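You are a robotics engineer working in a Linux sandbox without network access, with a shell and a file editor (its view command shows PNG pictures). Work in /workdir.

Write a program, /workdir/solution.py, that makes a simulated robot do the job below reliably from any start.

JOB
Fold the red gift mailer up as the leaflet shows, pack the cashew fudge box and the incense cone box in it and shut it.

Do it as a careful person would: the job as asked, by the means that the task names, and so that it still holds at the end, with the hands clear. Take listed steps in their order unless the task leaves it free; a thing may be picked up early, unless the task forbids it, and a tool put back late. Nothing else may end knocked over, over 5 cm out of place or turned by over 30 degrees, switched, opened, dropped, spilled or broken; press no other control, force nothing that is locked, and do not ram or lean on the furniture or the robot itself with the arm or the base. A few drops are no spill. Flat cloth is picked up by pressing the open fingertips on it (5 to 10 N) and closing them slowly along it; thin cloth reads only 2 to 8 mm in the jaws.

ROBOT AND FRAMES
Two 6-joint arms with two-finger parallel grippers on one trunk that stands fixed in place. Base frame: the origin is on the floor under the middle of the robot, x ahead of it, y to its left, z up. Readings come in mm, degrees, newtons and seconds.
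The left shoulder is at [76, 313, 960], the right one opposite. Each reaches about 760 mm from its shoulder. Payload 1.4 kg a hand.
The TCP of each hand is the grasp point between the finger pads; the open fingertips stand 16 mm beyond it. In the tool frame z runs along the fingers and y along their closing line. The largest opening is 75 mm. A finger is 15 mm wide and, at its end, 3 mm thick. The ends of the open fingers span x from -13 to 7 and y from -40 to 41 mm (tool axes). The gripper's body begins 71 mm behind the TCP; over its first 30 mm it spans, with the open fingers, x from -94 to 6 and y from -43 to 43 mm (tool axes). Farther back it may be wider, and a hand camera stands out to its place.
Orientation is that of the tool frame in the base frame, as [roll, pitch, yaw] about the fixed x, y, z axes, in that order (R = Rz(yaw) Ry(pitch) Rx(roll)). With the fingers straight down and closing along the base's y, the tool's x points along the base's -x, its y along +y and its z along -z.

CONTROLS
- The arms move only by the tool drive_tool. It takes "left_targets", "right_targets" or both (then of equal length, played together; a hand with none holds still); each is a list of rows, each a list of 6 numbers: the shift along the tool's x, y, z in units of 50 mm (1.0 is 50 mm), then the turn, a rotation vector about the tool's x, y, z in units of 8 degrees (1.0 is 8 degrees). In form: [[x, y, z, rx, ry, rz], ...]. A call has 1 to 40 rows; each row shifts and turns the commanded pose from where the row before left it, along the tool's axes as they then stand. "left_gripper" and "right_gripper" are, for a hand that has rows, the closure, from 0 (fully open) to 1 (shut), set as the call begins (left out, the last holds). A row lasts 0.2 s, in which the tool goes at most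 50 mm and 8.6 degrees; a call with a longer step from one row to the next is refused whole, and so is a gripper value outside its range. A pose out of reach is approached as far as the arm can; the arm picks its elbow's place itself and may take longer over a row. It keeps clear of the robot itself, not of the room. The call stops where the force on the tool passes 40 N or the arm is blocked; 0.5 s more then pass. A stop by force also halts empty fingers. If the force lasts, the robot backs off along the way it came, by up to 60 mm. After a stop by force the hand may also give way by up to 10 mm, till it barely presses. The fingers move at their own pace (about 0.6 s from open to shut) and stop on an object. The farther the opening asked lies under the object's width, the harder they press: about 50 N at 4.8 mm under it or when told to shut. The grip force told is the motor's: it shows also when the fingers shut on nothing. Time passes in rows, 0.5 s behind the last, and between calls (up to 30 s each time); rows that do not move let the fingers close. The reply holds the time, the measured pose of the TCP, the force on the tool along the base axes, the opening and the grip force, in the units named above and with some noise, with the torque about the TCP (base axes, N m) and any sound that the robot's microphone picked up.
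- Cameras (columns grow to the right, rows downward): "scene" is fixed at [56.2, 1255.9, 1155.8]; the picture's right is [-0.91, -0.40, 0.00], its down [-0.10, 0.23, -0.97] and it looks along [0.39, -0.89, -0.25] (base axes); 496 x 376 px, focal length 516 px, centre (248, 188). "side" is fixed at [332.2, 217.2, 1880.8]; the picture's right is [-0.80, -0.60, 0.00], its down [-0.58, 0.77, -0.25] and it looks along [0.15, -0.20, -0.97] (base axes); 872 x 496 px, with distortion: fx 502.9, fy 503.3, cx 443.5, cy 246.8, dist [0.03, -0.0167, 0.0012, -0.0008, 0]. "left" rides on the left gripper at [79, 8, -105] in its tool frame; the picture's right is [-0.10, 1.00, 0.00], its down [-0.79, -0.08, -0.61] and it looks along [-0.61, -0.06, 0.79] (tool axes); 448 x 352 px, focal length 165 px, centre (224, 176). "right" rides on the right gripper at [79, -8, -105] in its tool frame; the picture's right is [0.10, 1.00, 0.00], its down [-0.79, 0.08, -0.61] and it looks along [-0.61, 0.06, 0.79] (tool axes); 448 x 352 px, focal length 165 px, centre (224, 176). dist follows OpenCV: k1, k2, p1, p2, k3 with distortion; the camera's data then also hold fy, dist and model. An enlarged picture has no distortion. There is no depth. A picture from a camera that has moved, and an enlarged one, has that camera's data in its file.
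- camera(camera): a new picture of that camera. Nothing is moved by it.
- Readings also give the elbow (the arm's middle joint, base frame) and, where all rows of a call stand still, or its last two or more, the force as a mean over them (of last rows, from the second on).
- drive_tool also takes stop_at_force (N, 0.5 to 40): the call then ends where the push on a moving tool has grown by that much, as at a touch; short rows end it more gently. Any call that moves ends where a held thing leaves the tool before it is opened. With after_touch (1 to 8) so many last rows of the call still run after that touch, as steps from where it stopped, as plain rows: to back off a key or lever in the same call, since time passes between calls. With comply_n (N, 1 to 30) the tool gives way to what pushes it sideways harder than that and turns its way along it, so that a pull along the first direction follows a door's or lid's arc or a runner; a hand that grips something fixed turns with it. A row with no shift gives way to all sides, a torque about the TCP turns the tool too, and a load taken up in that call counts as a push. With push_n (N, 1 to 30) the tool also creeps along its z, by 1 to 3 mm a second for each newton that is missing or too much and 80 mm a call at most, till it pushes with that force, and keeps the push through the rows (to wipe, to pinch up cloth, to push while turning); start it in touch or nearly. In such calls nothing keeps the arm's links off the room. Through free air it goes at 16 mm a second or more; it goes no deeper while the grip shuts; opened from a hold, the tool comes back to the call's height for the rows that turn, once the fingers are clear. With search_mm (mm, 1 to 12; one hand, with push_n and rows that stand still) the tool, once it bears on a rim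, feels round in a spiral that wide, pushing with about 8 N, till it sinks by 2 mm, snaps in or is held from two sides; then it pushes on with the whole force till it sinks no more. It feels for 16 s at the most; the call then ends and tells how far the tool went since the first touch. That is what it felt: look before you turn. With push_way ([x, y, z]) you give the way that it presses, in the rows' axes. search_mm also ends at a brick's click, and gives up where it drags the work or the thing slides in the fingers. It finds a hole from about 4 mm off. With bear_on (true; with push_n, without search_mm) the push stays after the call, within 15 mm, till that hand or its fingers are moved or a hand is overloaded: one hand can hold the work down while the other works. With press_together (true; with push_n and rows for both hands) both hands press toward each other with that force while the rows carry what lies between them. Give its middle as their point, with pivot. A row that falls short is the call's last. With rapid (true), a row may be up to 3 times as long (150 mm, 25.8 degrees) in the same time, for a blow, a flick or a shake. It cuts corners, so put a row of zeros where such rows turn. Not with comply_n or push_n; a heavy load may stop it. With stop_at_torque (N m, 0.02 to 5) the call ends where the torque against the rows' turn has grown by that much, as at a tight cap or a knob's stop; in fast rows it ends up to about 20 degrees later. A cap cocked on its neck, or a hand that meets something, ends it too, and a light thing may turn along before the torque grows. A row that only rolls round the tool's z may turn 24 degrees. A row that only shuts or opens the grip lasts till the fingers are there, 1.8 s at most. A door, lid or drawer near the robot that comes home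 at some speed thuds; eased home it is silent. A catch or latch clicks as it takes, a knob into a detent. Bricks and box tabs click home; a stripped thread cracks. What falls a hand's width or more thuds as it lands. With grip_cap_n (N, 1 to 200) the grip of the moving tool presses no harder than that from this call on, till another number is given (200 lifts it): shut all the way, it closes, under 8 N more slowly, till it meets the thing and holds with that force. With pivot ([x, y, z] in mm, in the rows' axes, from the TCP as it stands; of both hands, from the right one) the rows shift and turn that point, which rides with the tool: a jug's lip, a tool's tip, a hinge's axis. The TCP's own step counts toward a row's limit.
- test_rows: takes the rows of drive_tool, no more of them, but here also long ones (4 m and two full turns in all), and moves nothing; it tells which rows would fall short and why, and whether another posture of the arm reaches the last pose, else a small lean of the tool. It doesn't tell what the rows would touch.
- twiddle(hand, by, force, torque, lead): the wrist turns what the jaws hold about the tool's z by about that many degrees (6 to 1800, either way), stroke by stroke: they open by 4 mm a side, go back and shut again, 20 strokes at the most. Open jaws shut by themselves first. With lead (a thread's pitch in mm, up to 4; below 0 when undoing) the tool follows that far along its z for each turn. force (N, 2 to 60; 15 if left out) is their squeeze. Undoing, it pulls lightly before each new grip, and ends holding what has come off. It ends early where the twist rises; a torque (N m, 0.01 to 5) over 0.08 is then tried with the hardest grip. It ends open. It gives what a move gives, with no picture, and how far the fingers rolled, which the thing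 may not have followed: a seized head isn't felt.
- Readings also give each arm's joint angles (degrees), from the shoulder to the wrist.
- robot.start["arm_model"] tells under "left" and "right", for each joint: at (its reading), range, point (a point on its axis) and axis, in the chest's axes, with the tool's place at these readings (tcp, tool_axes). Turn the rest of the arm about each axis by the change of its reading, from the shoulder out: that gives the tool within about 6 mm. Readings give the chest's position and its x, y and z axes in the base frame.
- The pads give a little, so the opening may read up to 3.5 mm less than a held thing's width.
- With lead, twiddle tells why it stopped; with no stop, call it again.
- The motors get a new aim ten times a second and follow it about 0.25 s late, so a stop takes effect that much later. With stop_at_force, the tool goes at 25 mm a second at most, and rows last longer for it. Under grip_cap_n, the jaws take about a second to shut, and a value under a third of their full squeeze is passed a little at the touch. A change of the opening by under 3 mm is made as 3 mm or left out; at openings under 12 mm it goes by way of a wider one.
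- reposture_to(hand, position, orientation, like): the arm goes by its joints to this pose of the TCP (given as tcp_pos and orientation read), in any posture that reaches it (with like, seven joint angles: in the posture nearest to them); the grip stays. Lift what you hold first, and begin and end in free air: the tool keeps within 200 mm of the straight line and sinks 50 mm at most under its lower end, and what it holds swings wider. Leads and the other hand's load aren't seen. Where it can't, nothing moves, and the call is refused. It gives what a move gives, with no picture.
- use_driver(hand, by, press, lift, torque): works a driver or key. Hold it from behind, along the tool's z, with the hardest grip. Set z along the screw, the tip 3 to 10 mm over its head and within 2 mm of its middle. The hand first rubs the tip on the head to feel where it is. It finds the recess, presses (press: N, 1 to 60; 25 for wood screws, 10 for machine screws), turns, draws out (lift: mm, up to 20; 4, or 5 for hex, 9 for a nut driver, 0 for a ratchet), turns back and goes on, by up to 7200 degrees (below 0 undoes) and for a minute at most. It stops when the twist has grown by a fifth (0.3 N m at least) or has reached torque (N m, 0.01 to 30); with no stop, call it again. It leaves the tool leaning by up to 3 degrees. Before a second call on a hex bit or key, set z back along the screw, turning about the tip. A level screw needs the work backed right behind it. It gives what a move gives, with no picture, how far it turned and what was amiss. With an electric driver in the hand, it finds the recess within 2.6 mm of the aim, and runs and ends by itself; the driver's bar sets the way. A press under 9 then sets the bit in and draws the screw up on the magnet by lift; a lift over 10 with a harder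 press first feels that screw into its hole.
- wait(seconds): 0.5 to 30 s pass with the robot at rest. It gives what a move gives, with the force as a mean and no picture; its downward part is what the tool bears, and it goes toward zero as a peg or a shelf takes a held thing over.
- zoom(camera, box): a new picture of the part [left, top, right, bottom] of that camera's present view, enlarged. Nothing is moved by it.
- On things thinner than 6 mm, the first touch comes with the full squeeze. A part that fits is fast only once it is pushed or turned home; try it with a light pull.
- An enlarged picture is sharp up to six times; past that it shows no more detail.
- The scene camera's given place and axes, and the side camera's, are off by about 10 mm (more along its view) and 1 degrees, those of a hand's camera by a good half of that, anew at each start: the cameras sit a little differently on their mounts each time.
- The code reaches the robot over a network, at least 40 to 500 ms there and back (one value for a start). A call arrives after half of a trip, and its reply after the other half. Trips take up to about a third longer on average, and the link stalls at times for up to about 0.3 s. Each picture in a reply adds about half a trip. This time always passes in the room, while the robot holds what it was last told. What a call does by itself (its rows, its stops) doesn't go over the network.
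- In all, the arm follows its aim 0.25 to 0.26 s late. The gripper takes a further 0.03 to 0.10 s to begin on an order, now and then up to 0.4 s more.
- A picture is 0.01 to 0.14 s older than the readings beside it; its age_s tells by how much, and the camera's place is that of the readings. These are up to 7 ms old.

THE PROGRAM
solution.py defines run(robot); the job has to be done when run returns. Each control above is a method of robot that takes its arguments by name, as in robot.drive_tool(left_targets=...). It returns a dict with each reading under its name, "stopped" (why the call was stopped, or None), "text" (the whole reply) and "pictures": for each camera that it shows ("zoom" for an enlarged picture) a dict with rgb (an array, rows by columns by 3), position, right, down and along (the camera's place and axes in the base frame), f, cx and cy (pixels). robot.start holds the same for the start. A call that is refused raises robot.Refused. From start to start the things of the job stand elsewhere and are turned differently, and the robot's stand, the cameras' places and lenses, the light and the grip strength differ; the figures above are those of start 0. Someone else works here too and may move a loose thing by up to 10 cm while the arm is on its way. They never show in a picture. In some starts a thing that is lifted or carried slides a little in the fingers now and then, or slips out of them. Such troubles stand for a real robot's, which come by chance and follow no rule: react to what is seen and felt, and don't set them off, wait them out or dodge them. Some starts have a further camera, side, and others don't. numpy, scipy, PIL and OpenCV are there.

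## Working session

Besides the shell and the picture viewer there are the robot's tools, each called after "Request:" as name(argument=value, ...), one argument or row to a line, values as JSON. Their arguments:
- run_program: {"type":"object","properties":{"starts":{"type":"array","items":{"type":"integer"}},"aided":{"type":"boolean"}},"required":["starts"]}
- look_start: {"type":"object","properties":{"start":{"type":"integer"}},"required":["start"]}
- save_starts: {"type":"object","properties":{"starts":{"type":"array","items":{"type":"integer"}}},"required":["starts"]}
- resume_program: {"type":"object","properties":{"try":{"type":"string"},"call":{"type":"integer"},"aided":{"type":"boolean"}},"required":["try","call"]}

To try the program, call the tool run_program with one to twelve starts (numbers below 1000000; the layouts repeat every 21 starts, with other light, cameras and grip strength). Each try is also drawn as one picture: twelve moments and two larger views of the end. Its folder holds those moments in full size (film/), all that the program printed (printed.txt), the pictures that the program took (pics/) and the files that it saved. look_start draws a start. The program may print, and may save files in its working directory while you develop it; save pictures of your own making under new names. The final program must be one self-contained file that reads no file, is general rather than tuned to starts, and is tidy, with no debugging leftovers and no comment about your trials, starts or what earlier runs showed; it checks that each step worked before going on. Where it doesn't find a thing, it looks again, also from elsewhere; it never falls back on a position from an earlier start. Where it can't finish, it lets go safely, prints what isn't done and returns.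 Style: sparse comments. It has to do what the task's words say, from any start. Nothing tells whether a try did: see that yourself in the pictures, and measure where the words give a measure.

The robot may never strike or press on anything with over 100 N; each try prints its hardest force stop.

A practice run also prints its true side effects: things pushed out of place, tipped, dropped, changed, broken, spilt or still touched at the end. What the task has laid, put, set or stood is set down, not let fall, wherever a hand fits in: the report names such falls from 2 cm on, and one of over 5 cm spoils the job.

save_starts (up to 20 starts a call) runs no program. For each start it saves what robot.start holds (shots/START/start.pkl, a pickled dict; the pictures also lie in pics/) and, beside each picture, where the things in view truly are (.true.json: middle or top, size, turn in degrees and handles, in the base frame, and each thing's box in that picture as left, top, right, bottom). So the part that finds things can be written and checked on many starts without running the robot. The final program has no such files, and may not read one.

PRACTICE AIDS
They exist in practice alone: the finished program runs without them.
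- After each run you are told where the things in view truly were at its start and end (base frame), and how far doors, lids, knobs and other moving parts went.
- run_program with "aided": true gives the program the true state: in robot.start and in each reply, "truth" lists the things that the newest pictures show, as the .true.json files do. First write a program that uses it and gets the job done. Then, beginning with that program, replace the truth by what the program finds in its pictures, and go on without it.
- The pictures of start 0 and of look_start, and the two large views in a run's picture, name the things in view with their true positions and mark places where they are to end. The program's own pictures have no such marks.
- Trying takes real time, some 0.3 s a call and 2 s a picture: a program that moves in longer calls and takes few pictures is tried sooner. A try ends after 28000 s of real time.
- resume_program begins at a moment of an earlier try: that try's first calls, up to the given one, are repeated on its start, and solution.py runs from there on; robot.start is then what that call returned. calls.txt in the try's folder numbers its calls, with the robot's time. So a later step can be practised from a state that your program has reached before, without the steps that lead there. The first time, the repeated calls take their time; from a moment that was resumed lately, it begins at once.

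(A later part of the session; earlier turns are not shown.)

```bash
cd /workdir && cat dev/y1.py; cat /tmp/r.py | tail -30; cat dev/mk.py dev/hooks.py dev/last.sh dev/dry.py
```

```text
def drag(M1):
    M0=J.mailer.place; G=pose(lean(0,0,180),(-137,0,3))
    L.opening=75; L.point=TIP; go(left=shift(0,0,70)@M0@G)
    b.move(L,shift(0,0,8)@M0@G,(M0@G,-20*EZ))
    W=np.array([blend(M0,M1,f)@G for f in np.linspace(0,1,9)]); D=unit(np.gradient(W[:,:3,3],axis=0))
    b.move(L,*[(T,7.5*d-20*EZ) for T,d in zip(W,D)],step=4)
    T=L.tool()@shift(TIP); b.move(L,(T,-14*EZ),T,shift(0,0,70)@T)
    J.mailer.place=flat_pose(*(T@inv(G))[:2,3],yaw_of(T@inv(G)),M0[2,3]); log(mline(J.mailer)); J.look([L])
def hold(a,p,H,f=(0,0,-20)):
    P=J.at; a.opening=0; a.point=TIP
    b.move(a,P((*p,12),H),P((*p,4),H,(0,0,-5)),P((*p,4),H,f))
def release(a,up=90):
    T=a.tool()@shift(a.point); b.move(a,(T,a.force*(0,0,.7)),T,shift(0,0,up)@T)
class Crank:
    def __init__(s,arm,hinge,bearing,edge):
        s.arm=arm; s.C=J.at((*hinge,1.5),about(2,bearing-90)); s.edge=edge-bearing+90; s.s=-cosd(s.edge); s.S=[]
    def Q(s,t,c=0,y=0): return about(2,y*s.s)@lean(90,t,s.edge)@about(1,c)
    def arc(s,a,rr,Q,along=0,across=0,down=0):
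        e=vec(0,-cosd(a),sind(a)); n=vec(0,sind(a),cosd(a)); return s.C@pose(s.Q(*Q),rr*e-down*EZ),s.C[:3,:3]@(across*n-along*e)
    def rep(s):
        p=carry(inv(s.C),s.arm.at()); F=s.C[:3,:3].T@s.arm.push(); e=unit(p*(0,1,1))
        out=(atand(p[2],-p[1]),norm(p[1:]),-F@e,F@(0,e[2],-e[1])); s.S.append('%.1f/%.1f(%.0f,%.1f)'%out); return out
    def flush(s): log(r.n,*s.S); s.S=[]
    def ready(s,length,px=5):
        s.arm.opening=75; s.arm.point=vec(px,-37.5*s.s,16); return s.arc(0,length+8,(5,),down=-60)[0]
    def scoop(s,length,h,N,f=.7,Qs=((3,-25,8),(15,-25,0),(30,-24,-6),(46,-20,-10)),px=-5,q=(4.5,0,6)):
        A=s.arm
        b.move(A,s.ready(length,px),s.arc(0,length+7,q,down=-6)); b.move(A,s.arc(0,length+7,q,0,-2,1.5),s.arc(0,length+1,q,3,-2,1.5),s.arc(0,length-1,q,N,-2,1.5),step=3)
        a,r0,al,ac=s.rep()
        b.move(A,s.arc(0,r0,q,N,0),s.arc(0,r0,q,N,f,-h),step=3); s.rep()
        for q in Qs:
            b.move(A,s.arc(0,r0,q,N,f,-h),turn=3); a,rr,al,ac=s.rep()
        tipzoom(A,60); s.flush(); return rr*cosd(a)<r0-6
def now(k): return r.truth.get(k,{'now':0})['now']
def on(panel,p,Rm):
    return J.mailer.poses()[panel]@pose(Rm,p)
def grab(a,T,opening=45,back=55):
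    a.opening=opening; a.point=TIP; J.travel(a,T@shift(0,0,-back)); b.move(a,T,step=8); b.grip(a,0,4); log(r.n,'grab',a.width)
def letgo(a,opening=40,back=55):
    b.grip(a,opening); b.move(a,a.tool(a.goal)@shift(a.point)@shift(0,0,-back))
def tow(a,M1):
    M0=J.mailer.place; G=inv(M0)@a.tool(a.goal)@shift(a.point)
    b.move(a,*[blend(M0,M1,f)@G for f in np.linspace(0,1,7)[1:]],step=10,turn=5); J.mailer.place=M1
def park(a):
    J.go(a,PARK)
def crease(name,v=0,u=0):
    parent,h,ax,_=PANELS[name]; return J.mailer.poses()[parent]@pose(np.c_[ax,np.cross(EZ,ax),EZ],h+(u,v,0))
def arcp(C,a,rr,Q,f=0):
    return pose(J.mailer.place[:3,:3]@Q,carry(C,rr*vec(0,cosd(a),sind(a)))),C[:3,:3]@vec(0,-sind(a),cosd(a))*f
def arcr(C,A):
    p=carry(inv(C),A.at()); F=C[:3,:3].T@A.push(); e=unit(p*(0,1,1)); log(r.n,'arc %.1f/%.1f x%.0f (%.1f,%.1f)'%(atand(p[2],p[1])%360,norm(p[1:]),p[0],-F@e,F@(0,-e[2],e[1])))
def back():
    P=J.at; U=-40; k=Crank(L,(U,61.5),-90,180); H=lean(90,52,180); R.opening=0; R.point=TIP
    J.travel(L,k.ready(239.3,-5)); J.travel(R,P((U,-22,70),H)); see(); k=Crank(L,(U,61.5),-90,180); hold(R,(U,-22),H,(0,3,-22))
    k.scoop(239.3,12,5,.6)
    b.move(L,*[k.arc(*w) for w in ((8,236,(50,-20,-8),2,1.5),(20,230,(52,-25,-3),1.5,2),(35,222,(50,-25),1,2),(50,220,(45,-25),0,1),(68,220,(45,-25),0,1))],step=8,turn=3); k.rep(); k.flush(); tipzoom(L,150)
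    b.move(L,*[k.arc(a,220,(48,-25)) for a in (55,40,22)],k.arc(22,262,(48,-25))); L.point=TIP; b.grip(L,0); ck('Bup')
    q=(50,-33)
    b.move(L,k.arc(21,262,q),*[k.arc(a,215,q,0,(a-20)/60) for a in np.linspace(21,92,8)],k.arc(90,140,q,1,2),k.arc(88,62,q,2,4)); show('B90',B=90); k.rep(); tipzoom(L,150)
    for i in range(2):
        b.move(L,*[k.arc(a,60,(50-(a-90)/3,-20),0,4.5) for a in np.linspace(100,133,4)],step=6); show('B135',B=135); k.rep(); k.flush(); snap(0,0,80,200)
        b.move(L,*[k.arc(a,60,(50-(a-90)/3,-20),0,(a-70)/20) for a in (115,100,82)],step=8)
    b.move(L,L.tool(L.goal)@shift(0,0,-70)); release(R,70); see()
def front1():
    P=J.at; U=-70; c=Crank(R,(U,-61.5),90,180); H=lean(-90,30,180); L.opening=0; L.point=TIP
    J.travel(L,P((U+10,80,70),H)); J.travel(R,c.ready(63,-5)); J.look(); c=Crank(R,(U,-61.5),90,180); hold(L,(U+10,80),H,(0,-3,-20))
    c.scoop(63,13,5,.7)
    b.move(R,c.arc(0,57,(54,-20,-8),2,.7,-14),c.arc(0,48,(56,-15,-5),1.5,.7,-12),c.arc(0,47,(54,-12,-4),0,0,-6),step=4,turn=3); c.rep(); tipzoom(R,100); sh(R)
    release(L,35); b.move(L,P((U+10,5,40),H)); hold(L,(U+10,5),H,(0,-3,-22)); c.rep()
    b.move(R,c.arc(15,49,(50,-12,-4),1,5),c.arc(28,52,(50,-8,-3),1,6),step=4,turn=3); c.rep(); c.flush(); tipzoom(R,100)
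    b.move(R,c.arc(10,55,(48,)),c.arc(10,75,(48,)),c.arc(40,110,(40,)),step=6); release(L); J.mailer.folds['F']=20
def front2():
    P=J.at; U=-70; c=Crank(R,(U,-61.5),90,180); H=lean(-90,8,180)@about(1,-10); L.opening=R.opening=0; L.point=R.point=TIP
    J.travel(R,c.arc(40,110,(45,))[0]); J.travel(L,P((U+10,25,70),H)); see(); c=Crank(R,(U,-61.5),90,180); hold(L,(U+10,25),H,(0,-2,-20))
    b.move(R,c.arc(12,78,(46,)),c.arc(7,72,(46,)),c.arc(9,58,(46,)))
    way=lambda A,f:[c.arc(a,47,(np.interp(a,(25,90,150),(48,42,42)),),0,np.interp(a,(20,70,120,140),f)) for a in A]
    for i in range(2):
        b.move(R,*way(np.linspace(30+20*i,138,8),(0,0,4,6) if i else (0,3.5,5,6)),step=8); show('F',F=138); c.rep(); c.flush(); tipzoom(R,100)
        b.move(R,*way(np.linspace(120,50,5),(0,0,2,4)),step=12)
    b.move(R,c.arc(50,110,(30,))); release(L,80); see()
def turn(x,y,yaw):
    park(R); grab(L,on('F',(-35,-61.5-42,0),facing((0,1,0),(-1,0,0)))); tow(L,flat_pose(x,y,yaw,J.mailer.place[2,3])); letgo(L); see()
def ear(A,name,top=158,reps=2):
    s=SIDES[name[-1]]; w=WALLS[name[-2]]; C=crease(name,w*(61.5+22)); A.opening=0; A.point=TIP
    Q=lambda a:lean(90+90*s,42,-90)@about(1,np.interp(a,(0,120),(-35,0) if w<0 else (0,-35)))
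    an=np.r_[-55,np.linspace(-25,top,8)]
    W,lack=J.space(A).stroke([shift(0,0,20)@arcp(C,-35,68,Q(a))[0] if a<-50 else arcp(C,a,47,Q(a))[0] for a in an],[J.mailer.bent(**{name:max(a+14,0)}).dots() for a in an],35); log(name,'lack',lack); dbg(name,lack,W)
    F=[arcp(C,a,47,Q(a),1.5*(a>0))[1] for a in an]
    J.travel(A,W[0]); show(name); k=1
    for i in range(reps):
        b.move(A,*list(zip(W,F))[k:],step=10); arcr(C,A); tipzoom(A,120); k=5
        if not i: show('top',**{name:top+7})
        b.move(A,*W[-2:3:-1],step=16)
    b.move(A,W[4]@shift(0,0,-60)); J.mailer.folds[name]=85

def see(arms=None):
    views=[take_view(b,a) for a in arms or (L,R)]
    for k in CREASES: J.mailer.folds[k]=now(k)
    J.mailer,q=fit_mailer(views,J.mailer,{k:2 for k in CREASES if abs(now(k))>3}); log(r.line())
def need(**k):
    for n,v in k.items():
        if now(n)<v: raise Failed(n)
def best(A,T,free=30,m=None,postures=None):
    W,lack=J.space(A,postures=postures).stroke([T],[(m or J.mailer).dots()],free); dbg('best',lack,W); return J.mailer.place[:3,:3].T@W[0][:3,:3]
def jaw(A,o,*way,**k):
    A.opening=o; A.point=vec(A.point[0],np.sign(A.point[1])*o/2,16); b.move(A,*way,**k)
def W(s,v,z,Q,f=(0,0,0)): return J.at((-103.2+s,v,z),Q,f)
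def tz(tag=''):
    r.zoom(camera='left',box=[94,130,354,334]); p=carry(inv(J.mailer.place),L.at()); log(r.n,tag,(p+(103.2,0,0)).round(),(J.mailer.place[:3,:3].T@L.push()).round(),L.width,r.line(('F','B','outerL','topL','innerL','earFL','earBL')))
def pushB():
    P=J.at; pts=[(175,52)]+[(110,a) for a in (52,65,78,90)]; R.opening=0
    T=[P((u,61.5+135*cosd(a)+5,135*sind(a)),lean(170,60,-10)) for u,a in pts]
    T,lack=J.space(R).stroke(T,[J.mailer.bent(B=max(a,60)).dots() for u,a in pts],45); dbg('B',lack,T)
    J.travel(R,T[0]); b.move(R,*T[1:-1],(T[-1],J.mailer.place[:3,:3]@(0,-1,0))); return lambda:b.move(R,*T[-2::-1])
def pushF():
    P=J.at; Q=lean(140,45,-130); T=[P((60,v,z),Q) for v,z in ((-110,90),(-100,42),(-69,45))]; R.opening=0
    T,lack=J.space(R).stroke(T,[J.mailer.bent(F=a).dots() for a in (65,65,90)],35); dbg('F',lack,T)
    J.travel(R,T[0]); b.move(R,T[1],(T[2],J.mailer.place[:3,:3]@(0,2.5,0)),step=8); return lambda:b.move(R,T[1],T[0])
def press(N,tag):
    z=carry(inv(J.mailer.place),L.at())[2]; z=np.clip(z-4,24,62); o=11+np.sqrt(47**2-(68-z)**2)
    jaw(L,o,W(o-3,-12,z,lean(90,26,-90),(0,0,-N)),step=4,rest=3); tz(tag)
def lower(c):
    b.move(c.arm,*[c.arc(*w) for w in ((70,112,(30,-25)),(50,112,(45,-25)),(36,114,(52,-25)),(36,150,(50,-25)))],step=10)
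def outer(A,s):
    c=Crank(A,(s*103.2,0),90+90*s,-90); J.travel(A,c.ready(131.6,-5)); c.scoop(131.6,12,5,.6)
    b.move(A,*[c.arc(*w) for w in ((9,127,(50,-20,-8),2,1.5),(20,118,(52,-25,-3),1.5,2),(35,114,(50,-25),1,2),(50,112,(45,-25),0,1.5),(70,112,(32,-25),0,1.5),(88,112,(25,-25),0,1.5))],step=8,turn=3); c.rep(); c.flush(); tipzoom(A,130)
    lower(c); J.mailer.folds['outer'+'LR'[s>0]]=47
def move(x,y,yaw,u=-25):
    grab(L,on('F',(u,-61.5-42,0),facing((0,1,0),(-1,0,0)))); tow(L,flat_pose(x,y,yaw,J.mailer.place[2,3])); letgo(L); tipzoom(L,170); log(r.line(),'|',mline(J.mailer))
def holdL(u=-35):
    L.opening=0; L.point=TIP; H=best(L,J.at((u,-10,4),lean(50,25,-90))); J.travel(L,J.at((u,-10,70),H)); hold(L,(u,-10),H)
    T=[P((u,61.5+135*cosd(a)+5,135*sind(a)),lean(170,60,-10)) for u,a in pts]
    T,lack=J.space(R).stroke(T,[J.mailer.bent(B=max(a,60)).dots() for u,a in pts],45); dbg('B',lack,T)
    J.travel(R,T[0]); b.move(R,*T[1:-1],(T[-1],J.mailer.place[:3,:3]@(0,-1,0))); return lambda:b.move(R,*T[-2::-1])
def pushF():
    P=J.at; Q=lean(140,45,-130); T=[P((60,v,z),Q) for v,z in ((-110,90),(-100,42),(-69,45))]; R.opening=0
    T,lack=J.space(R).stroke(T,[J.mailer.bent(F=a).dots() for a in (65,65,90)],35); dbg('F',lack,T)
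    J.travel(R,T[0]); b.move(R,T[1],(T[2],J.mailer.place[:3,:3]@(0,2.5,0)),step=8); return lambda:b.move(R,T[1],T[0])
def press(N,tag):
    z=carry(inv(J.mailer.place),L.at())[2]; z=np.clip(z-4,24,62); o=11+np.sqrt(47**2-(68-z)**2)
    jaw(L,o,W(o-3,-12,z,lean(90,26,-90),(0,0,-N)),step=4,rest=3); tz(tag)
def lower(c):
    b.move(c.arm,*[c.arc(*w) for w in ((70,112,(30,-25)),(50,112,(45,-25)),(36,114,(52,-25)),(36,150,(50,-25)))],step=10)
def outer(A,s):
    c=Crank(A,(s*103.2,0),90+90*s,-90); J.travel(A,c.ready(131.6,-5)); c.scoop(131.6,12,5,.6)
    b.move(A,*[c.arc(*w) for w in ((9,127,(50,-20,-8),2,1.5),(20,118,(52,-25,-3),1.5,2),(35,114,(50,-25),1,2),(50,112,(45,-25),0,1.5),(70,112,(32,-25),0,1.5),(88,112,(25,-25),0,1.5))],step=8,turn=3); c.rep(); c.flush(); tipzoom(A,130)
    lower(c); J.mailer.folds['outer'+'LR'[s>0]]=47
def move(x,y,yaw,u=-25):
    grab(L,on('F',(u,-61.5-42,0),facing((0,1,0),(-1,0,0)))); tow(L,flat_pose(x,y,yaw,J.mailer.place[2,3])); letgo(L); tipzoom(L,170); log(r.line(),'|',mline(J.mailer))
def holdL(u=-35):
    L.opening=0; L.point=TIP; H=best(L,J.at((u,-10,4),lean(50,25,-90))); J.travel(L,J.at((u,-10,70),H)); hold(L,(u,-10),H)
def run(robot):
    begin(robot); P=J.at; J.mailer.folds|=dict(F=67,B=60,outerL=47,earFL=68,earBL=68)
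    lower(Crank(L,(-103.2,0),0,-90)); release(R,80); park(R); holdL()
    ear(R,'earFR',128,1); J.mailer.folds['earFR']=68; ear(R,'earBR',128,1); J.mailer.folds['earBR']=68; release(L,80); park(R); tipzoom(R,170); ck('ears')
    for k in CREASES: J.mailer.folds[k]=now(k)
    move(372,305,-93); holdL()
    outer(R,1); release(L,80); park(R); tipzoom(R,170); log(r.line()); ck('outers'); need(outerR=35)
    for k in CREASES: J.mailer.folds[k]=now(k)
    move(390,180,-88); park(L); tipzoom(R,170); ck('P3')
    see(); snap(0,0,50,170)
# mk.py runfile [RUN TAG] : build a dev solution.py (optionally resuming a checkpoint)
import sys,glob,base64,re,json,os
os.chdir('/workdir')
s=''.join(open(f).read() for f in sorted(glob.glob('src/*.py')))+'\n'+open('dev/aid.py').read()+open('dev/hooks.py').read()
if len(sys.argv)>2:
    f=sorted(glob.glob(f'runs/{sys.argv[2]}*/ck_{sys.argv[3]}_*.bin'))[-1]; n=int(f[:-4].split('_')[-1]); d=os.path.dirname(f); st=d.split('start')[1]
    s+=f"N0={n}\nSTATE='{base64.b64encode(open(f,'rb').read()).decode()}'\n"; print('resume',d[5:],n)
else: s+="N0=0\nSTATE=None\n"
open('solution.py','w').write(s+open(sys.argv[1]).read())
_begin=begin
def begin(robot):
    global CAMS
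    _begin(robot)
    if not STATE: J.cams={k:dict(p,rgb=np.zeros(p['rgb'].shape[:2],bool)) for k,p in robot.start['pictures'].items()}
    CAMS=J.cams
    return J
_fit=fit_mailer
def fit_mailer(views,mailer,*a,**k):
    out=_fit(views,mailer,*a,**k)
    dump(dict(views=[(np.uint8(v.rgb),v.f,v.centre,v.T,v.hidden) for v in views],guess=mailer,args=a,out=out,truth=r.truth,fresh=r.fresh),f'fit_{r.n:03d}.bin')
    log(r.n,'fit',mline(out[0]),'q=%.2f'%out[1]); return out
def go(**k):
    b.swing({b.arms[h]:[b.arms[h].angles(T@shift(-b.arms[h].point))] for h,T in k.items()},1)
def tipzoom(a,half=36):
    v=View(CAMS[a.name]); v.T=a.eye(); x,y=v.project(a.at())
    r.zoom(camera=a.name,box=[int(x-half),int(y-half*.786),int(x+half),int(y+half*.786)]); log(r.n,'tip',' '.join(f"{k}={r.truth[k]['now']:.1f}" for k in SH.values() if k in r.fresh and abs(r.truth[k]["now"])>=.5))
#!/bin/bash
# last.sh [N cols width] : log + montage of the last N pictures of the newest run (RUN=... to choose)
d=$(ls -d /workdir/runs/${RUN}* | tail -1); echo $d; [ -z "$Q" ] && cat $d/log.txt; rm -f /tmp/m.png
p=$(ls $d/pics/*.png 2>/dev/null | grep -v /000_ | grep "${G:-.}" | tail -${1:-6})
[ -n "$p" ] && python3 /workdir/dev/mont.py /tmp/m.png ${2:-3} ${3:-448} $p
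true
# dry run of a resumed dev solution.py: ideal robot, no physics; prints joint room and gaps for each drive
import os,sys,pickle,traceback
os.chdir('/tmp'); SRC=open('/workdir/solution.py').read(); exec(compile(SRC,'solution','exec')); _sh=sheet if 'sheet' in dir() else None
exec(open('/workdir/dev/geo.py').read())
class Fake:
    class Refused(Exception): pass
    start=pickle.load(open('/workdir/shots/0/start.pkl','rb'))
    def __getattr__(s,n): return lambda **k:dict(s.start,text='clock',stopped=None)
Body.read=lambda s,reply:None
IMS=[]; V='-v' in sys.argv
def where():
    return '<'.join(f'{f.name}:{f.lineno}' for f in traceback.extract_stack()[::-1] if f.filename=='solution' and f.name not in('move','swing','track'))
def drive(s,plans,rest=0,**o):
    n=max(len(p) for p in plans.values()); g=(999,); t=(999,); room=(999,)
    for i in range(n):
        for a,p in plans.items():
            if p: a.q,a.force=p[min(i,len(p)-1)]; a.goal=a.sent=a.q; m=np.minimum(a.q-LOWEST,HIGHEST-a.q); room=min(room,(round(m.min()),a.name[0]+str(m.argmin()+1)))
        if i%2==0 or i==n-1:
            P=[arm_parts(a,a.q,a.opening) for a in s.arms.values()]; g=min(g,apart(*P),*[apart(p[:-1],[block((-75,156),(-400,400),(830,895))])[:2]+('BEAM',) for p in P])
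            t=min([t]+[(round(p[:,2].min()-J.mailer.place[2,3]),k) for Q in P for k,p in zip(PN,Q) if k not in('f0','f1')])
    for a in plans:
        a.width=max(a.opening,2.5); lag=a.command(a.q,a.force)-a.q; D=inv(a.chain(a.q)[0])@a.chain(a.q+lag)[0]
        if abs(lag).max()>14: print(where(),'LAG',a.name,lag.round(),round(norm(D[:3,3])),round(norm(rotvec(D[:3,:3]))))
    if n and (V or room[0]<3 or g[0]<20 or t[0]<12): print(where(),'room',*room,'| arms',*g,'| table',*t)
Body.drive=drive
_tr=Body.track
def track(s,*a,**k):
    global room_in_joints
    f=room_in_joints; room_in_joints=lambda q:np.zeros(1)
    try: return _tr(s,*a,**k)
    finally: room_in_joints=f
Body.track=track
Job.look=lambda s,*a,**k:None
def show(tag='',**folds):
    P=[arm_parts(a,a.q,a.opening) for a in (L,R)]; f=J.mailer.folds|folds
    print(tag,*[{k:f'{g}{n}' for k,(g,n) in gaps(p,f,J.mailer.place,8).items()} for p in P]); IMS.append(draw(P,f,J.mailer.place,eye=eval(os.environ.get('EYE','(1,.1,.35)'))))
def snap(*a,**k): pass
tipzoom=snap
def ck(t): pass
def dbg(n,l,W):
    Q=J.mailer.place[:3,:3].T@vec(W)[:,:3,:3]; print(n,"lack %.1f"%l,*["(%.0f,%.0f,%.0f)"%(atand(q[1,2],q[0,2]),np.degrees(np.arccos(-q[2,2])),atand(q[1,0],q[0,0])) for q in Q])
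def now(k): return J.mailer.folds[k]
def see(*a): pass
def need(**k): J.mailer.folds|={n:v+10 for n,v in k.items()}
try: run(Fake()); print('dry ok')
except Exception: traceback.print_exc()
if IMS: sheet(IMS)
```

```bash
cd /workdir && cat src/d_sight.py src/e_gauge.py
```

```text
# ------------------------------------------------------------------- sight

class Mailer:
    def __init__(self, place, folds=None):
        self.place = place
        self.folds = dict.fromkeys(CREASES, 0.0) | (folds or {})

    def bent(self, **folds):
        return Mailer(self.place, self.folds | folds)

    def poses(self):
        return panel_poses(self.folds, self.place)

    def dots(self, names=PANELS):
        poses = self.poses()
        return np.concatenate([carry(poses[name], PANEL_DOTS[name]) for name in names])


def rim_points():
    """Points along the panels' edges: the panel's number, the place and the edge's direction."""
    rows = []
    for i, (name, (_, _, _, outline)) in enumerate(PANELS.items()):
        for a, b in zip(outline, np.roll(outline, -1, 0)):
            n = max(1, int(norm(b - a) / 5))
            for p in a + np.outer(np.arange(n) + 0.5, b - a) / n:
                if abs(p[0]) < 234 or not 18 < abs(p[1]) < 46:
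                    rows.append((i, p, unit(b - a)))
    return [np.array(column) for column in zip(*rows)]


RIM_PANEL, RIM, RIM_WAY = rim_points()


def on_panels(poses, panel, points, w=1):
    T = np.array([poses[name] for name in PANELS])[panel]
    return (T[:, :3, :3] @ points[..., None])[..., 0] + w * T[:, :3, 3]


def redness(rgb):
    r, g, b = np.moveaxis(rgb, -1, 0)
    return (r - 1.6 * g + 0.6 * np.minimum(b, g)) / (r + g + b + 30)


def sample(image, xy, outside=0):
    xy = np.float32(np.clip(xy, -9, 9999))
    return cv2.remap(image, xy.reshape(-1, xy.shape[-2], 2), None, cv2.INTER_LINEAR,
                     borderValue=outside).reshape(xy.shape[:-1] + image.shape[2:])


class View:
    def __init__(self, picture):
        self.rgb = np.float32(picture["rgb"])
        self.f = picture["f"]
        self.centre = vec(picture["cx"], picture["cy"]) - 0.5
        self.T = pose(facing(picture["along"], picture["right"]), picture["position"])
        self.hidden = np.zeros(self.rgb.shape[:2], np.uint8)

    def project(self, P, T=None):
        d = carry(inv(self.T if T is None else T), P)
        return d[..., :2] / np.maximum(d[..., 2:], 1e-3) * self.f + self.centre

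    def rays(self, xy):
        xy = (vec(xy) - self.centre) / self.f
        return np.concatenate([xy, np.ones_like(xy[..., :1])], -1) @ self.T[:3, :3].T

    def paint(self, image, corners, convex=False):
        """Fill a polygon or a convex body, cut off just ahead of the camera."""
        d = carry(inv(self.T), corners)
        ahead = d[:, 2] > 8
        if not ahead.all():
            pairs = np.argwhere(np.outer(ahead, ~ahead)) if convex else [(i - 1, i) for i in range(len(d))]
            kept = []
            for i, j in pairs:
                if ahead[i]:
                    kept.append(d[i])
                if ahead[i] != ahead[j]:
                    kept.append(d[i] + (d[j] - d[i]) * (8 - d[i, 2]) / (d[j, 2] - d[i, 2]))
            d = vec(kept)
        if len(d):
            xy = np.int32(8 * (d[:, :2] / d[:, 2:] * self.f + self.centre))
            cv2.fillPoly(image, [cv2.convexHull(xy) if convex else xy], 255, shift=3)

    def hide(self, parts, margin):
        self.hidden[:] = 0
        for part in parts:
            self.paint(self.hidden, part, convex=True)
        self.hidden = cv2.dilate(self.hidden, np.ones((2 * margin + 1,) * 2, np.uint8))

    def sees(self, xy):
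        return sample(self.hidden, xy, 255) == 0

    def rim(self, poses):
        """The outer one of the two edges of each cut, with its pixel and outward direction."""
        faces = [RIM + (0, 0, z) for z in (CARD / 2, -CARD / 2)]
        P = [on_panels(poses, RIM_PANEL, p) for p in faces]
        x = [self.project(p) for p in P]
        along = unit(self.project(P[0] + on_panels(poses, RIM_PANEL, RIM_WAY, 0)) - x[0])
        n = along[:, ::-1] * (1, -1)
        out = self.project(P[0] + on_panels(poses, RIM_PANEL, np.cross(RIM_WAY, EZ), 0)) - x[0]
        n *= np.sign((out * n).sum(1))[:, None]
        upper = (((x[0] - x[1]) * n).sum(1) > 0)[:, None]
        return np.where(upper, *faces), np.where(upper, *x), n

    def match_outline(self, poses, reach):
        """Pair points of the mailer's silhouette with the nearest end of the red."""
        shape = np.zeros_like(self.hidden)
        for name, panel in PANELS.items():
            self.paint(shape, carry(poses[name], panel[3]))
        local, x, n = self.rim(poses)
        probes = x[:, None] + vec(2, 4, 6)[:, None] * n[:, None]
        chosen = np.flatnonzero(self.sees(x) & (sample(shape, probes) < 128).all(1))
        if not len(chosen):
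            return RIM_PANEL[chosen], local[chosen], x[chosen], n[chosen], 0
        x, n = x[chosen], n[chosen]
        s = np.arange(-reach - 3, reach + 3.01, 0.5)
        line = x[:, None] + s[:, None] * n[:, None]
        rgb, seen = sample(self.rgb, line), self.sees(line)
        red, green, level = redness(rgb), rgb[..., 1], rgb @ (1, -1.6, 0.6)
        drop = np.maximum(level[:, :-2] - level[:, 2:], 0)
        score = drop[:, 5:-5] * ((red[:, 2:-10] > 0.17) & (red[:, 10:-2] < 0.12) & seen[:, :-12] & seen[:, 12:]
                                 & (green[:, 12:] > 1.1 * green[:, :-12]))
        k = (score * (1 - 0.5 * (s[6:-6] / reach) ** 2)).argmax(1)
        rows = np.arange(len(k))
        weight = drop[rows[:, None], k[:, None] + np.arange(2, 9)] ** 2 + 1e-9
        found = x + (s[k + 6] + 0.5 * weight @ np.arange(-3, 4) / weight.sum(1))[:, None] * n
        ok = score[rows, k] > 3
        return RIM_PANEL[chosen][ok], local[chosen][ok], found[ok], n[ok], len(chosen)


def robust_step(miss, x, spread, scale):
    """One Gauss-Newton step with outliers weighed down and x held to zero within spread."""
    e = miss(x)
    J = np.stack([(miss(x + d) - e) / 0.01 for d in 0.01 * np.eye(len(x))], -1)
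    step = np.zeros(len(x))
    for wide in (8, 4, 2, 1, 1, 1):
        w = 1 / ((wide * scale) ** 2 + (e + J @ step) ** 2)
        H = J.T @ (J * w[:, None]) + np.diag(spread ** -2.0)
        step = -np.linalg.solve(H, J.T @ (w * e) + x / spread ** 2)
    return x + step, H, e + J @ step


def locate_camera(view, mailer, reaches=(24, 18, 12, 8, 5, 3, 3)):
    """Correct a view's pose by the mailer; tells how well that pins it, or None."""
    poses, guess, x = mailer.poses(), view.T, np.zeros(6)
    for reach in reaches:
        panel, local, found, n, sought = view.match_outline(poses, reach)
        if len(panel) < 40:
            break
        P = on_panels(poses, panel, local)
        x, H, e = robust_step(lambda d: ((view.project(P, guess @ nudge(d)) - found) * n).sum(1),
                              x, vec(20, 20, 20, 5, 5, 5), reach / 8)
        view.T = guess @ nudge(x)
    else:
        if (np.abs(e) < 1).sum() > max(60, 0.6 * sought):
            return H
    view.T = guess


def table_grid(z, cell):
    x, y = np.meshgrid(np.arange(0, 1000, cell), np.arange(-700, 900, cell))
    return np.stack([x, y, z + 0 * x], -1)


def spot_blank(view, z, cell=8):
    """The flat blank's rough place in one view, and how well it fits."""
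    grid = table_grid(z, cell)
    xy = view.project(grid)
    red = np.float32(view.sees(xy) * np.where(redness(sample(view.rgb, xy)) > 0.16, 1, -1))
    half, best = 350 // cell, (0, None)
    for yaw in range(0, 360, 5):
        shape = np.zeros((2 * half + 1,) * 2, np.float32)
        for panel in PANELS.values():
            cv2.fillPoly(shape, [np.int32(8 * ((panel[3] @ about(2, yaw).T)[:, :2] / cell + half))], 1, shift=3)
        pattern = 2 * shape - cv2.dilate(shape, cv2.getStructuringElement(cv2.MORPH_ELLIPSE, (11, 11)))
        score = cv2.filter2D(red, -1, pattern / np.abs(pattern).sum(), borderType=cv2.BORDER_CONSTANT)
        at = np.unravel_index(score.argmax(), score.shape)
        if score[at] > best[0]:
            best = score[at], flat_pose(*grid[at][:2], yaw, z)
    return best


APEX = vec([(6.5, -38.2, 16), (6.5, 38.2, 16)])


def find_fingertips(views, mount):
    """Pixels of the open fingers' ends, which stay dark whatever passes behind them."""
    bright = np.quantile([view.rgb @ (1, 0, -0.8) for view in views], 0.6, axis=0).astype(np.float32)
    view, tips = views[0], []
    for apex in APEX:
        x = view.project(apex, mount)
        ahead = unit(x - view.project(apex + (0, apex[1] / 12, -20), mount))
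        a, b = np.meshgrid(np.arange(-28, 28, 0.25), np.arange(-34, 20, 0.25))
        xy = x + a[..., None] * ahead[::-1] * (1, -1) + b[..., None] * ahead
        patch = sample(bright, xy)
        dark = np.uint8(patch < (np.quantile(patch, 0.04) + np.quantile(patch, 0.55)) / 2)
        labels = cv2.connectedComponents(dark)[1]
        finger = labels == 1 + np.bincount(labels[0], minlength=2)[1:].argmax()
        if not finger.any() or finger[-1].any():
            return None
        end = b[finger].max()
        tips.append(xy[finger & (b > end - 2)].mean(0) + 0.75 * ahead)
    return vec(tips)


def fit_mailer(views, guess, doubts, reaches=(24, 18, 12, 8, 5, 3, 3)):
    """The mailer's place and folds that best explain the views, and the share of its edges found."""
    names = list(doubts)
    spread = np.r_[30, 30, 15, [doubts[name] for name in names], [0.3] * 2 * len(views)]

    def state(x):
        return Mailer(guess.place @ flat_pose(*x[:3]),
                      guess.folds | {name: guess.folds[name] + d for name, d in zip(names, x[3:])})

    def miss(x):
        poses, out = state(x).poses(), []
        for view, slip, (panel, local, found, n, _) in zip(views, x[3 + len(names):].reshape(-1, 2), matches):
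            out.append((((view.project(on_panels(poses, panel, local)) - found) * 165 / view.f + slip) * n).sum(1))
        return np.concatenate(out)

    x = np.zeros(len(spread))
    for reach in reaches:
        matches = [view.match_outline(state(x).poses(), reach) for view in views]
        x, _, e = robust_step(miss, x, spread, reach / 8)
    return state(x), (np.abs(e) < 1).sum() / max(100, sum(match[-1] for match in matches))


# ------------------------------------------------------------- calibration

PARK = vec(0, -25, 110, 72, 90, 0)


def take_view(body, arm, margin=4):
    view = View(body.robot.camera(camera=arm.name)["pictures"][arm.name])
    view.T = arm.eye()
    other = body.other(arm)
    view.hide([carry(arm.tool(), part) for part in hand_parts(arm.width)[:-2]]
              + arm_parts(arm, arm.q, arm.width)[-6:] + arm_parts(other, other.q, other.width), margin)
    return view


def viewpoints(arm, mailer, lens, count):
    """Postures, as unlike as may be, from which the hand's camera sees the blank."""
    table = mailer.place[2, 3]
    hull = np.r_[block((-96, 7), (-60, 60), (-82, 16)), block([102], (-20, 20), (-133, -96))]

    def safe(q):
        T = arm.chain(q)[0]
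        P = hull @ np.swapaxes(T[..., :3, :3], -1, -2) + T[..., None, :3, 3]
        x, y, z = np.moveaxis(P, -1, 0)
        return ((z > table + 70) & (x < 590) & (arm.side * y > -120) & ((x > 190) | (z > arm.root[2] + 40))).all(-1)

    q = np.random.default_rng(1).uniform((-45, 0, 32, 0, 40, -105), (70, 85, 140, 80, 140, 105), (20000, 6))
    q = q[safe(q) & (arm.chain(q)[0][:, 2, 3] < table + 190)]
    rim = carry(mailer.place, RIM[::12])
    eyes = arm.chain(q)[0] @ arm.mount
    worth = vec([lens.sees(lens.project(rim, T)).mean() - norm(rim - T[:3, 3]).mean() / 1500 for T in eyes])
    q = q[np.argsort(-worth)[:len(q) // 3]]
    tour = [arm.goal]
    for _ in range(count):
        novelty = norm((q[:, None] - tour) / (30, 30, 40, 25, 25, 70)).min(1)
        tour += [next((stop for stop in q[np.argsort(-novelty)] if safe(np.linspace(tour[-1], stop, 12)[1:]).all()),
                      tour[-1])]
    return tour[1:]


class Gauge:
    """Learns the true geometry of the arms from what their cameras see of the blank."""

    def __init__(self, body):
        self.body = body
        self.places = []
        self.sights = {arm: [] for arm in body.arms.values()}
        self.tips = {}

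    def note(self, arm, view, mailer):
        H = locate_camera(view, mailer)
        if H is not None:
            doubt = 6 * np.linalg.inv(H) + np.diag(vec(.5, .5, .5, .15, .15, .15) ** 2)
            self.sights[arm].append((arm.q, arm.way[0], len(self.places) - 1, inv(mailer.place) @ view.T,
                                     np.linalg.cholesky(np.linalg.inv(doubt)).T))
        return H is not None

    def misfit(self, arm, error, places):
        out = [(error - ERROR_MEAN) / ERROR_SPREAD]
        if self.sights[arm]:
            q, way, which, seen, weight = (np.array(column) for column in zip(*self.sights[arm]))
            D = inv(places[which] @ seen) @ arm.model(q, way, error) @ arm.mount @ nudge(error[24:])
            out.append((weight @ np.c_[D[:, :3, 3], rotvec(D[:, :3, :3])][..., None]).ravel())
        if arm in self.tips:
            lens, pixels = self.tips[arm]
            out.append((lens.project(APEX, arm.mount @ nudge(error[24:])) - pixels).ravel() / 0.25)
        return np.concatenate(out)

    def solve(self):
        """Fit both arms and the places where the blank has lain; gives its present place."""
        arms, n = list(self.sights), len(ERROR_MEAN)

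        def places(x):
            return np.array([flat_pose(*p) for p in x[2 * n:].reshape(-1, 4)])

        def misfit(x):
            return np.concatenate([self.misfit(arm, x[i * n:i * n + n], places(x)) for i, arm in enumerate(arms)])

        x = np.concatenate([arm.error for arm in arms] + [(*T[:2, 3], yaw_of(T), T[2, 3]) for T in self.places])
        x = least_squares(misfit, x, loss="soft_l1", f_scale=3, x_scale="jac", max_nfev=10, ftol=1e-3).x
        for i, arm in enumerate(arms):
            arm.error = x[i * n:i * n + n]
        self.places = list(places(x))
        return self.places[-1]

    def tour(self, arm, mailer, lens, count):
        views = []
        for q in viewpoints(arm, mailer, lens, count):
            self.body.swing({arm: [q]}, rest=1)
            views.append(take_view(self.body, arm, 12))
            if self.note(arm, views[-1], mailer) and len(self.sights[arm]) in (2, 4):
                mailer.place = self.solve()
        self.solve()
        tips = find_fingertips(views, arm.mount @ nudge(arm.error[24:]))
        if tips is not None:
            self.tips[arm] = lens, tips
        self.body.swing({arm: [np.r_[arm.goal[0], PARK[1:]], PARK]})
        mailer.place = self.solve()

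    def calibrate(self):
        body = self.body
        arms = sorted(body.arms.values(), key=lambda arm: arm.side * arm.at()[1])
        for arm in arms:
            body.reposture(arm, PARK)
        lenses = {arm: take_view(body, arm, 12) for arm in arms}
        score, place = max((spot_blank(view, 740) for view in lenses.values()), key=lambda found: found[0])
        mailer = Mailer(place)
        self.places.append(place)
        for arm in body.arms.values():
            self.note(arm, lenses[arm], mailer)
        mailer.place = self.solve()
        for arm in body.arms.values():
            self.tour(arm, mailer, lenses[arm], 10)
        return mailer
```

View /workdir/start0/pics/000_side.png

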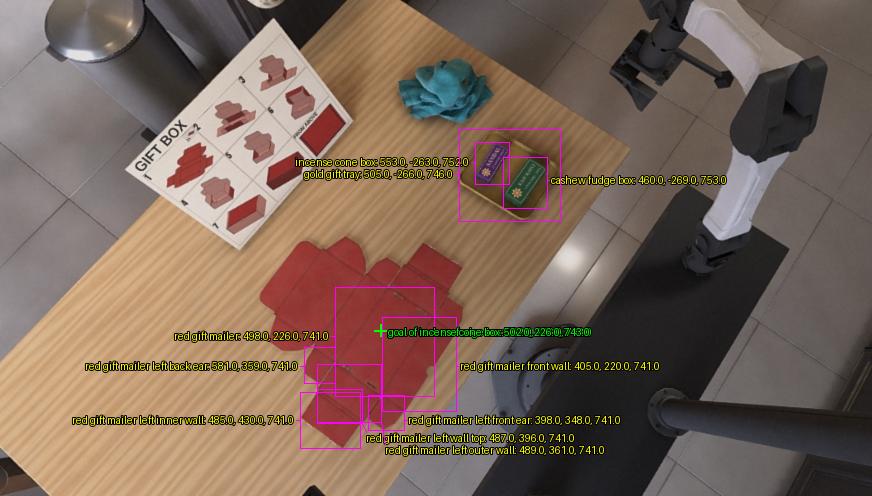

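Request:
resume_program(
  try="044_start28",
  call=162,
  aided=true,
)

```text
start 28: the program ran to its end; ended at 525 s after 54 calls; force stops 0; side effects: none; picture: runs/050_start28/film.png
truly, at the start (base frame, mm): red gift mailer middle [498.0, 224.0, 741.0], turned -60.0 degrees; cashew fudge box middle [391.0, -28.0, 753.0], turned 169.0 degrees; red gift mailer inside top [502.0, 226.0, 743.0], turned -60.0 degrees; incense cone box middle [376.0, -120.0, 752.0], turned 174.0 degrees; red gift mailer left front ear middle [355.0, 288.0, 741.0], turned to -0.0 degrees (shut 90.0, open 0.0); red gift mailer front wall middle [418.0, 177.0, 741.0], turned to 0.0 degrees (shut 90.0, open 0.0); red gift mailer left outer wall middle [431.0, 341.0, 741.0], turned to 0.0 degrees (shut 90.0, open 0.0); red gift mailer left wall top middle [413.0, 371.0, 741.0], turned to 0.0 degrees (shut 90.0, open 0.0); red gift mailer left inner wall middle [396.0, 400.0, 741.0], turned to 0.0 degrees (shut 90.0, open 0.0); red gift mailer left back ear middle [514.0, 380.0, 741.0], turned to 0.0 degrees (shut 90.0, open 0.0); red gift mailer right front ear middle [483.0, 67.0, 741.0], turned to -0.0 degrees (shut 90.0, open 0.0); red gift mailer back wall middle [579.0, 270.0, 741.0], turned to -0.0 degrees (shut 90.0, open 0.0); red gift mailer right outer wall middle [566.0, 107.0, 741.0], turned to 0.0 degrees (shut 90.0, open 0.0); red gift mailer right wall top middle [583.0, 77.0, 741.0], turned to 0.0 degrees (shut 90.0, open 0.0); gold gift tray middle [384.0, -72.0, 746.0], turned 171.0 degrees; red gift mailer left lid wing middle [601.0, 416.0, 741.0], turned to 0.0 degrees (shut 90.0, open 0.0)
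truly, at the end (base frame, mm): red gift mailer middle [391.0, 185.0, 741.0], turned -88.0 degrees; cashew fudge box middle [391.0, -28.0, 753.0], turned 169.0 degrees; red gift mailer inside top [395.0, 185.0, 743.0], turned -88.0 degrees; incense cone box middle [376.0, -120.0, 752.0], turned 174.0 degrees; red gift mailer left front ear middle [335.0, 292.0, 780.0], turned to 69.5 degrees (shut 90.0, open 0.0); red gift mailer left inner wall middle [383.0, 364.0, 807.0], turned to 1.3 degrees (shut 90.0, open 0.0); red gift mailer left wall top middle [384.0, 339.0, 784.0], turned to 1.2 degrees (shut 90.0, open 0.0); red gift mailer front wall middle [316.0, 182.0, 770.0], turned to 65.1 degrees (shut 90.0, open 0.0); red gift mailer left outer wall middle [385.0, 312.0, 762.0], turned to 39.9 degrees (shut 90.0, open 0.0); red gift mailer left back ear middle [445.0, 298.0, 781.0], turned to 66.3 degrees (shut 90.0, open 0.0); red gift mailer left lid wing middle [521.0, 305.0, 841.0], turned to 0.0 degrees (shut 90.0, open 0.0); red gift mailer lid middle [525.0, 190.0, 840.0], turned to -1.5 degrees (shut 90.0, open 0.0); red gift mailer right front ear middle [344.0, 73.0, 780.0], turned to 69.6 degrees (shut 90.0, open 0.0); red gift mailer tuck flap middle [578.0, 192.0, 910.0], turned to -1.2 degrees (shut 90.0, open 0.0); red gift mailer back wall middle [471.0, 188.0, 767.0], turned to 54.3 degrees (shut 90.0, open 0.0); red gift mailer right back ear middle [454.0, 76.0, 781.0], turned to 67.1 degrees (shut 90.0, open 0.0)
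truly, parts that move: red gift mailer left front ear turns from 90 (shut) to 0 (open) degrees: -0 at the start, -0 to 89 on the way, 69.5 at the end; red gift mailer front wall turns from 90 (shut) to 0 (open) degrees: 0 at the start, 0 to 67.3 on the way, 65.1 at the end; red gift mailer left outer wall turns from 90 (shut) to 0 (open) degrees: 0 at the start, 0 to 88.7 on the way, 39.9 at the end; red gift mailer left wall top turns from 90 (shut) to 0 (open) degrees: 0 at the start, 0 to 6.1 on the way, 1.2 at the end; red gift mailer left inner wall turns from 90 (shut) to 0 (open) degrees: 0 at the start, 0 to 5.4 on the way, 1.3 at the end; red gift mailer left back ear turns from 90 (shut) to 0 (open) degrees: 0 at the start, 0 to 88.8 on the way, 66.3 at the end; red gift mailer right front ear turns from 90 (shut) to 0 (open) degrees: -0 at the start, -0.8 to 137.4 on the way, 69.6 at the end; red gift mailer back wall turns from 90 (shut) to 0 (open) degrees: -0 at the start, -0 to 60.1 on the way, 54.3 at the end
```

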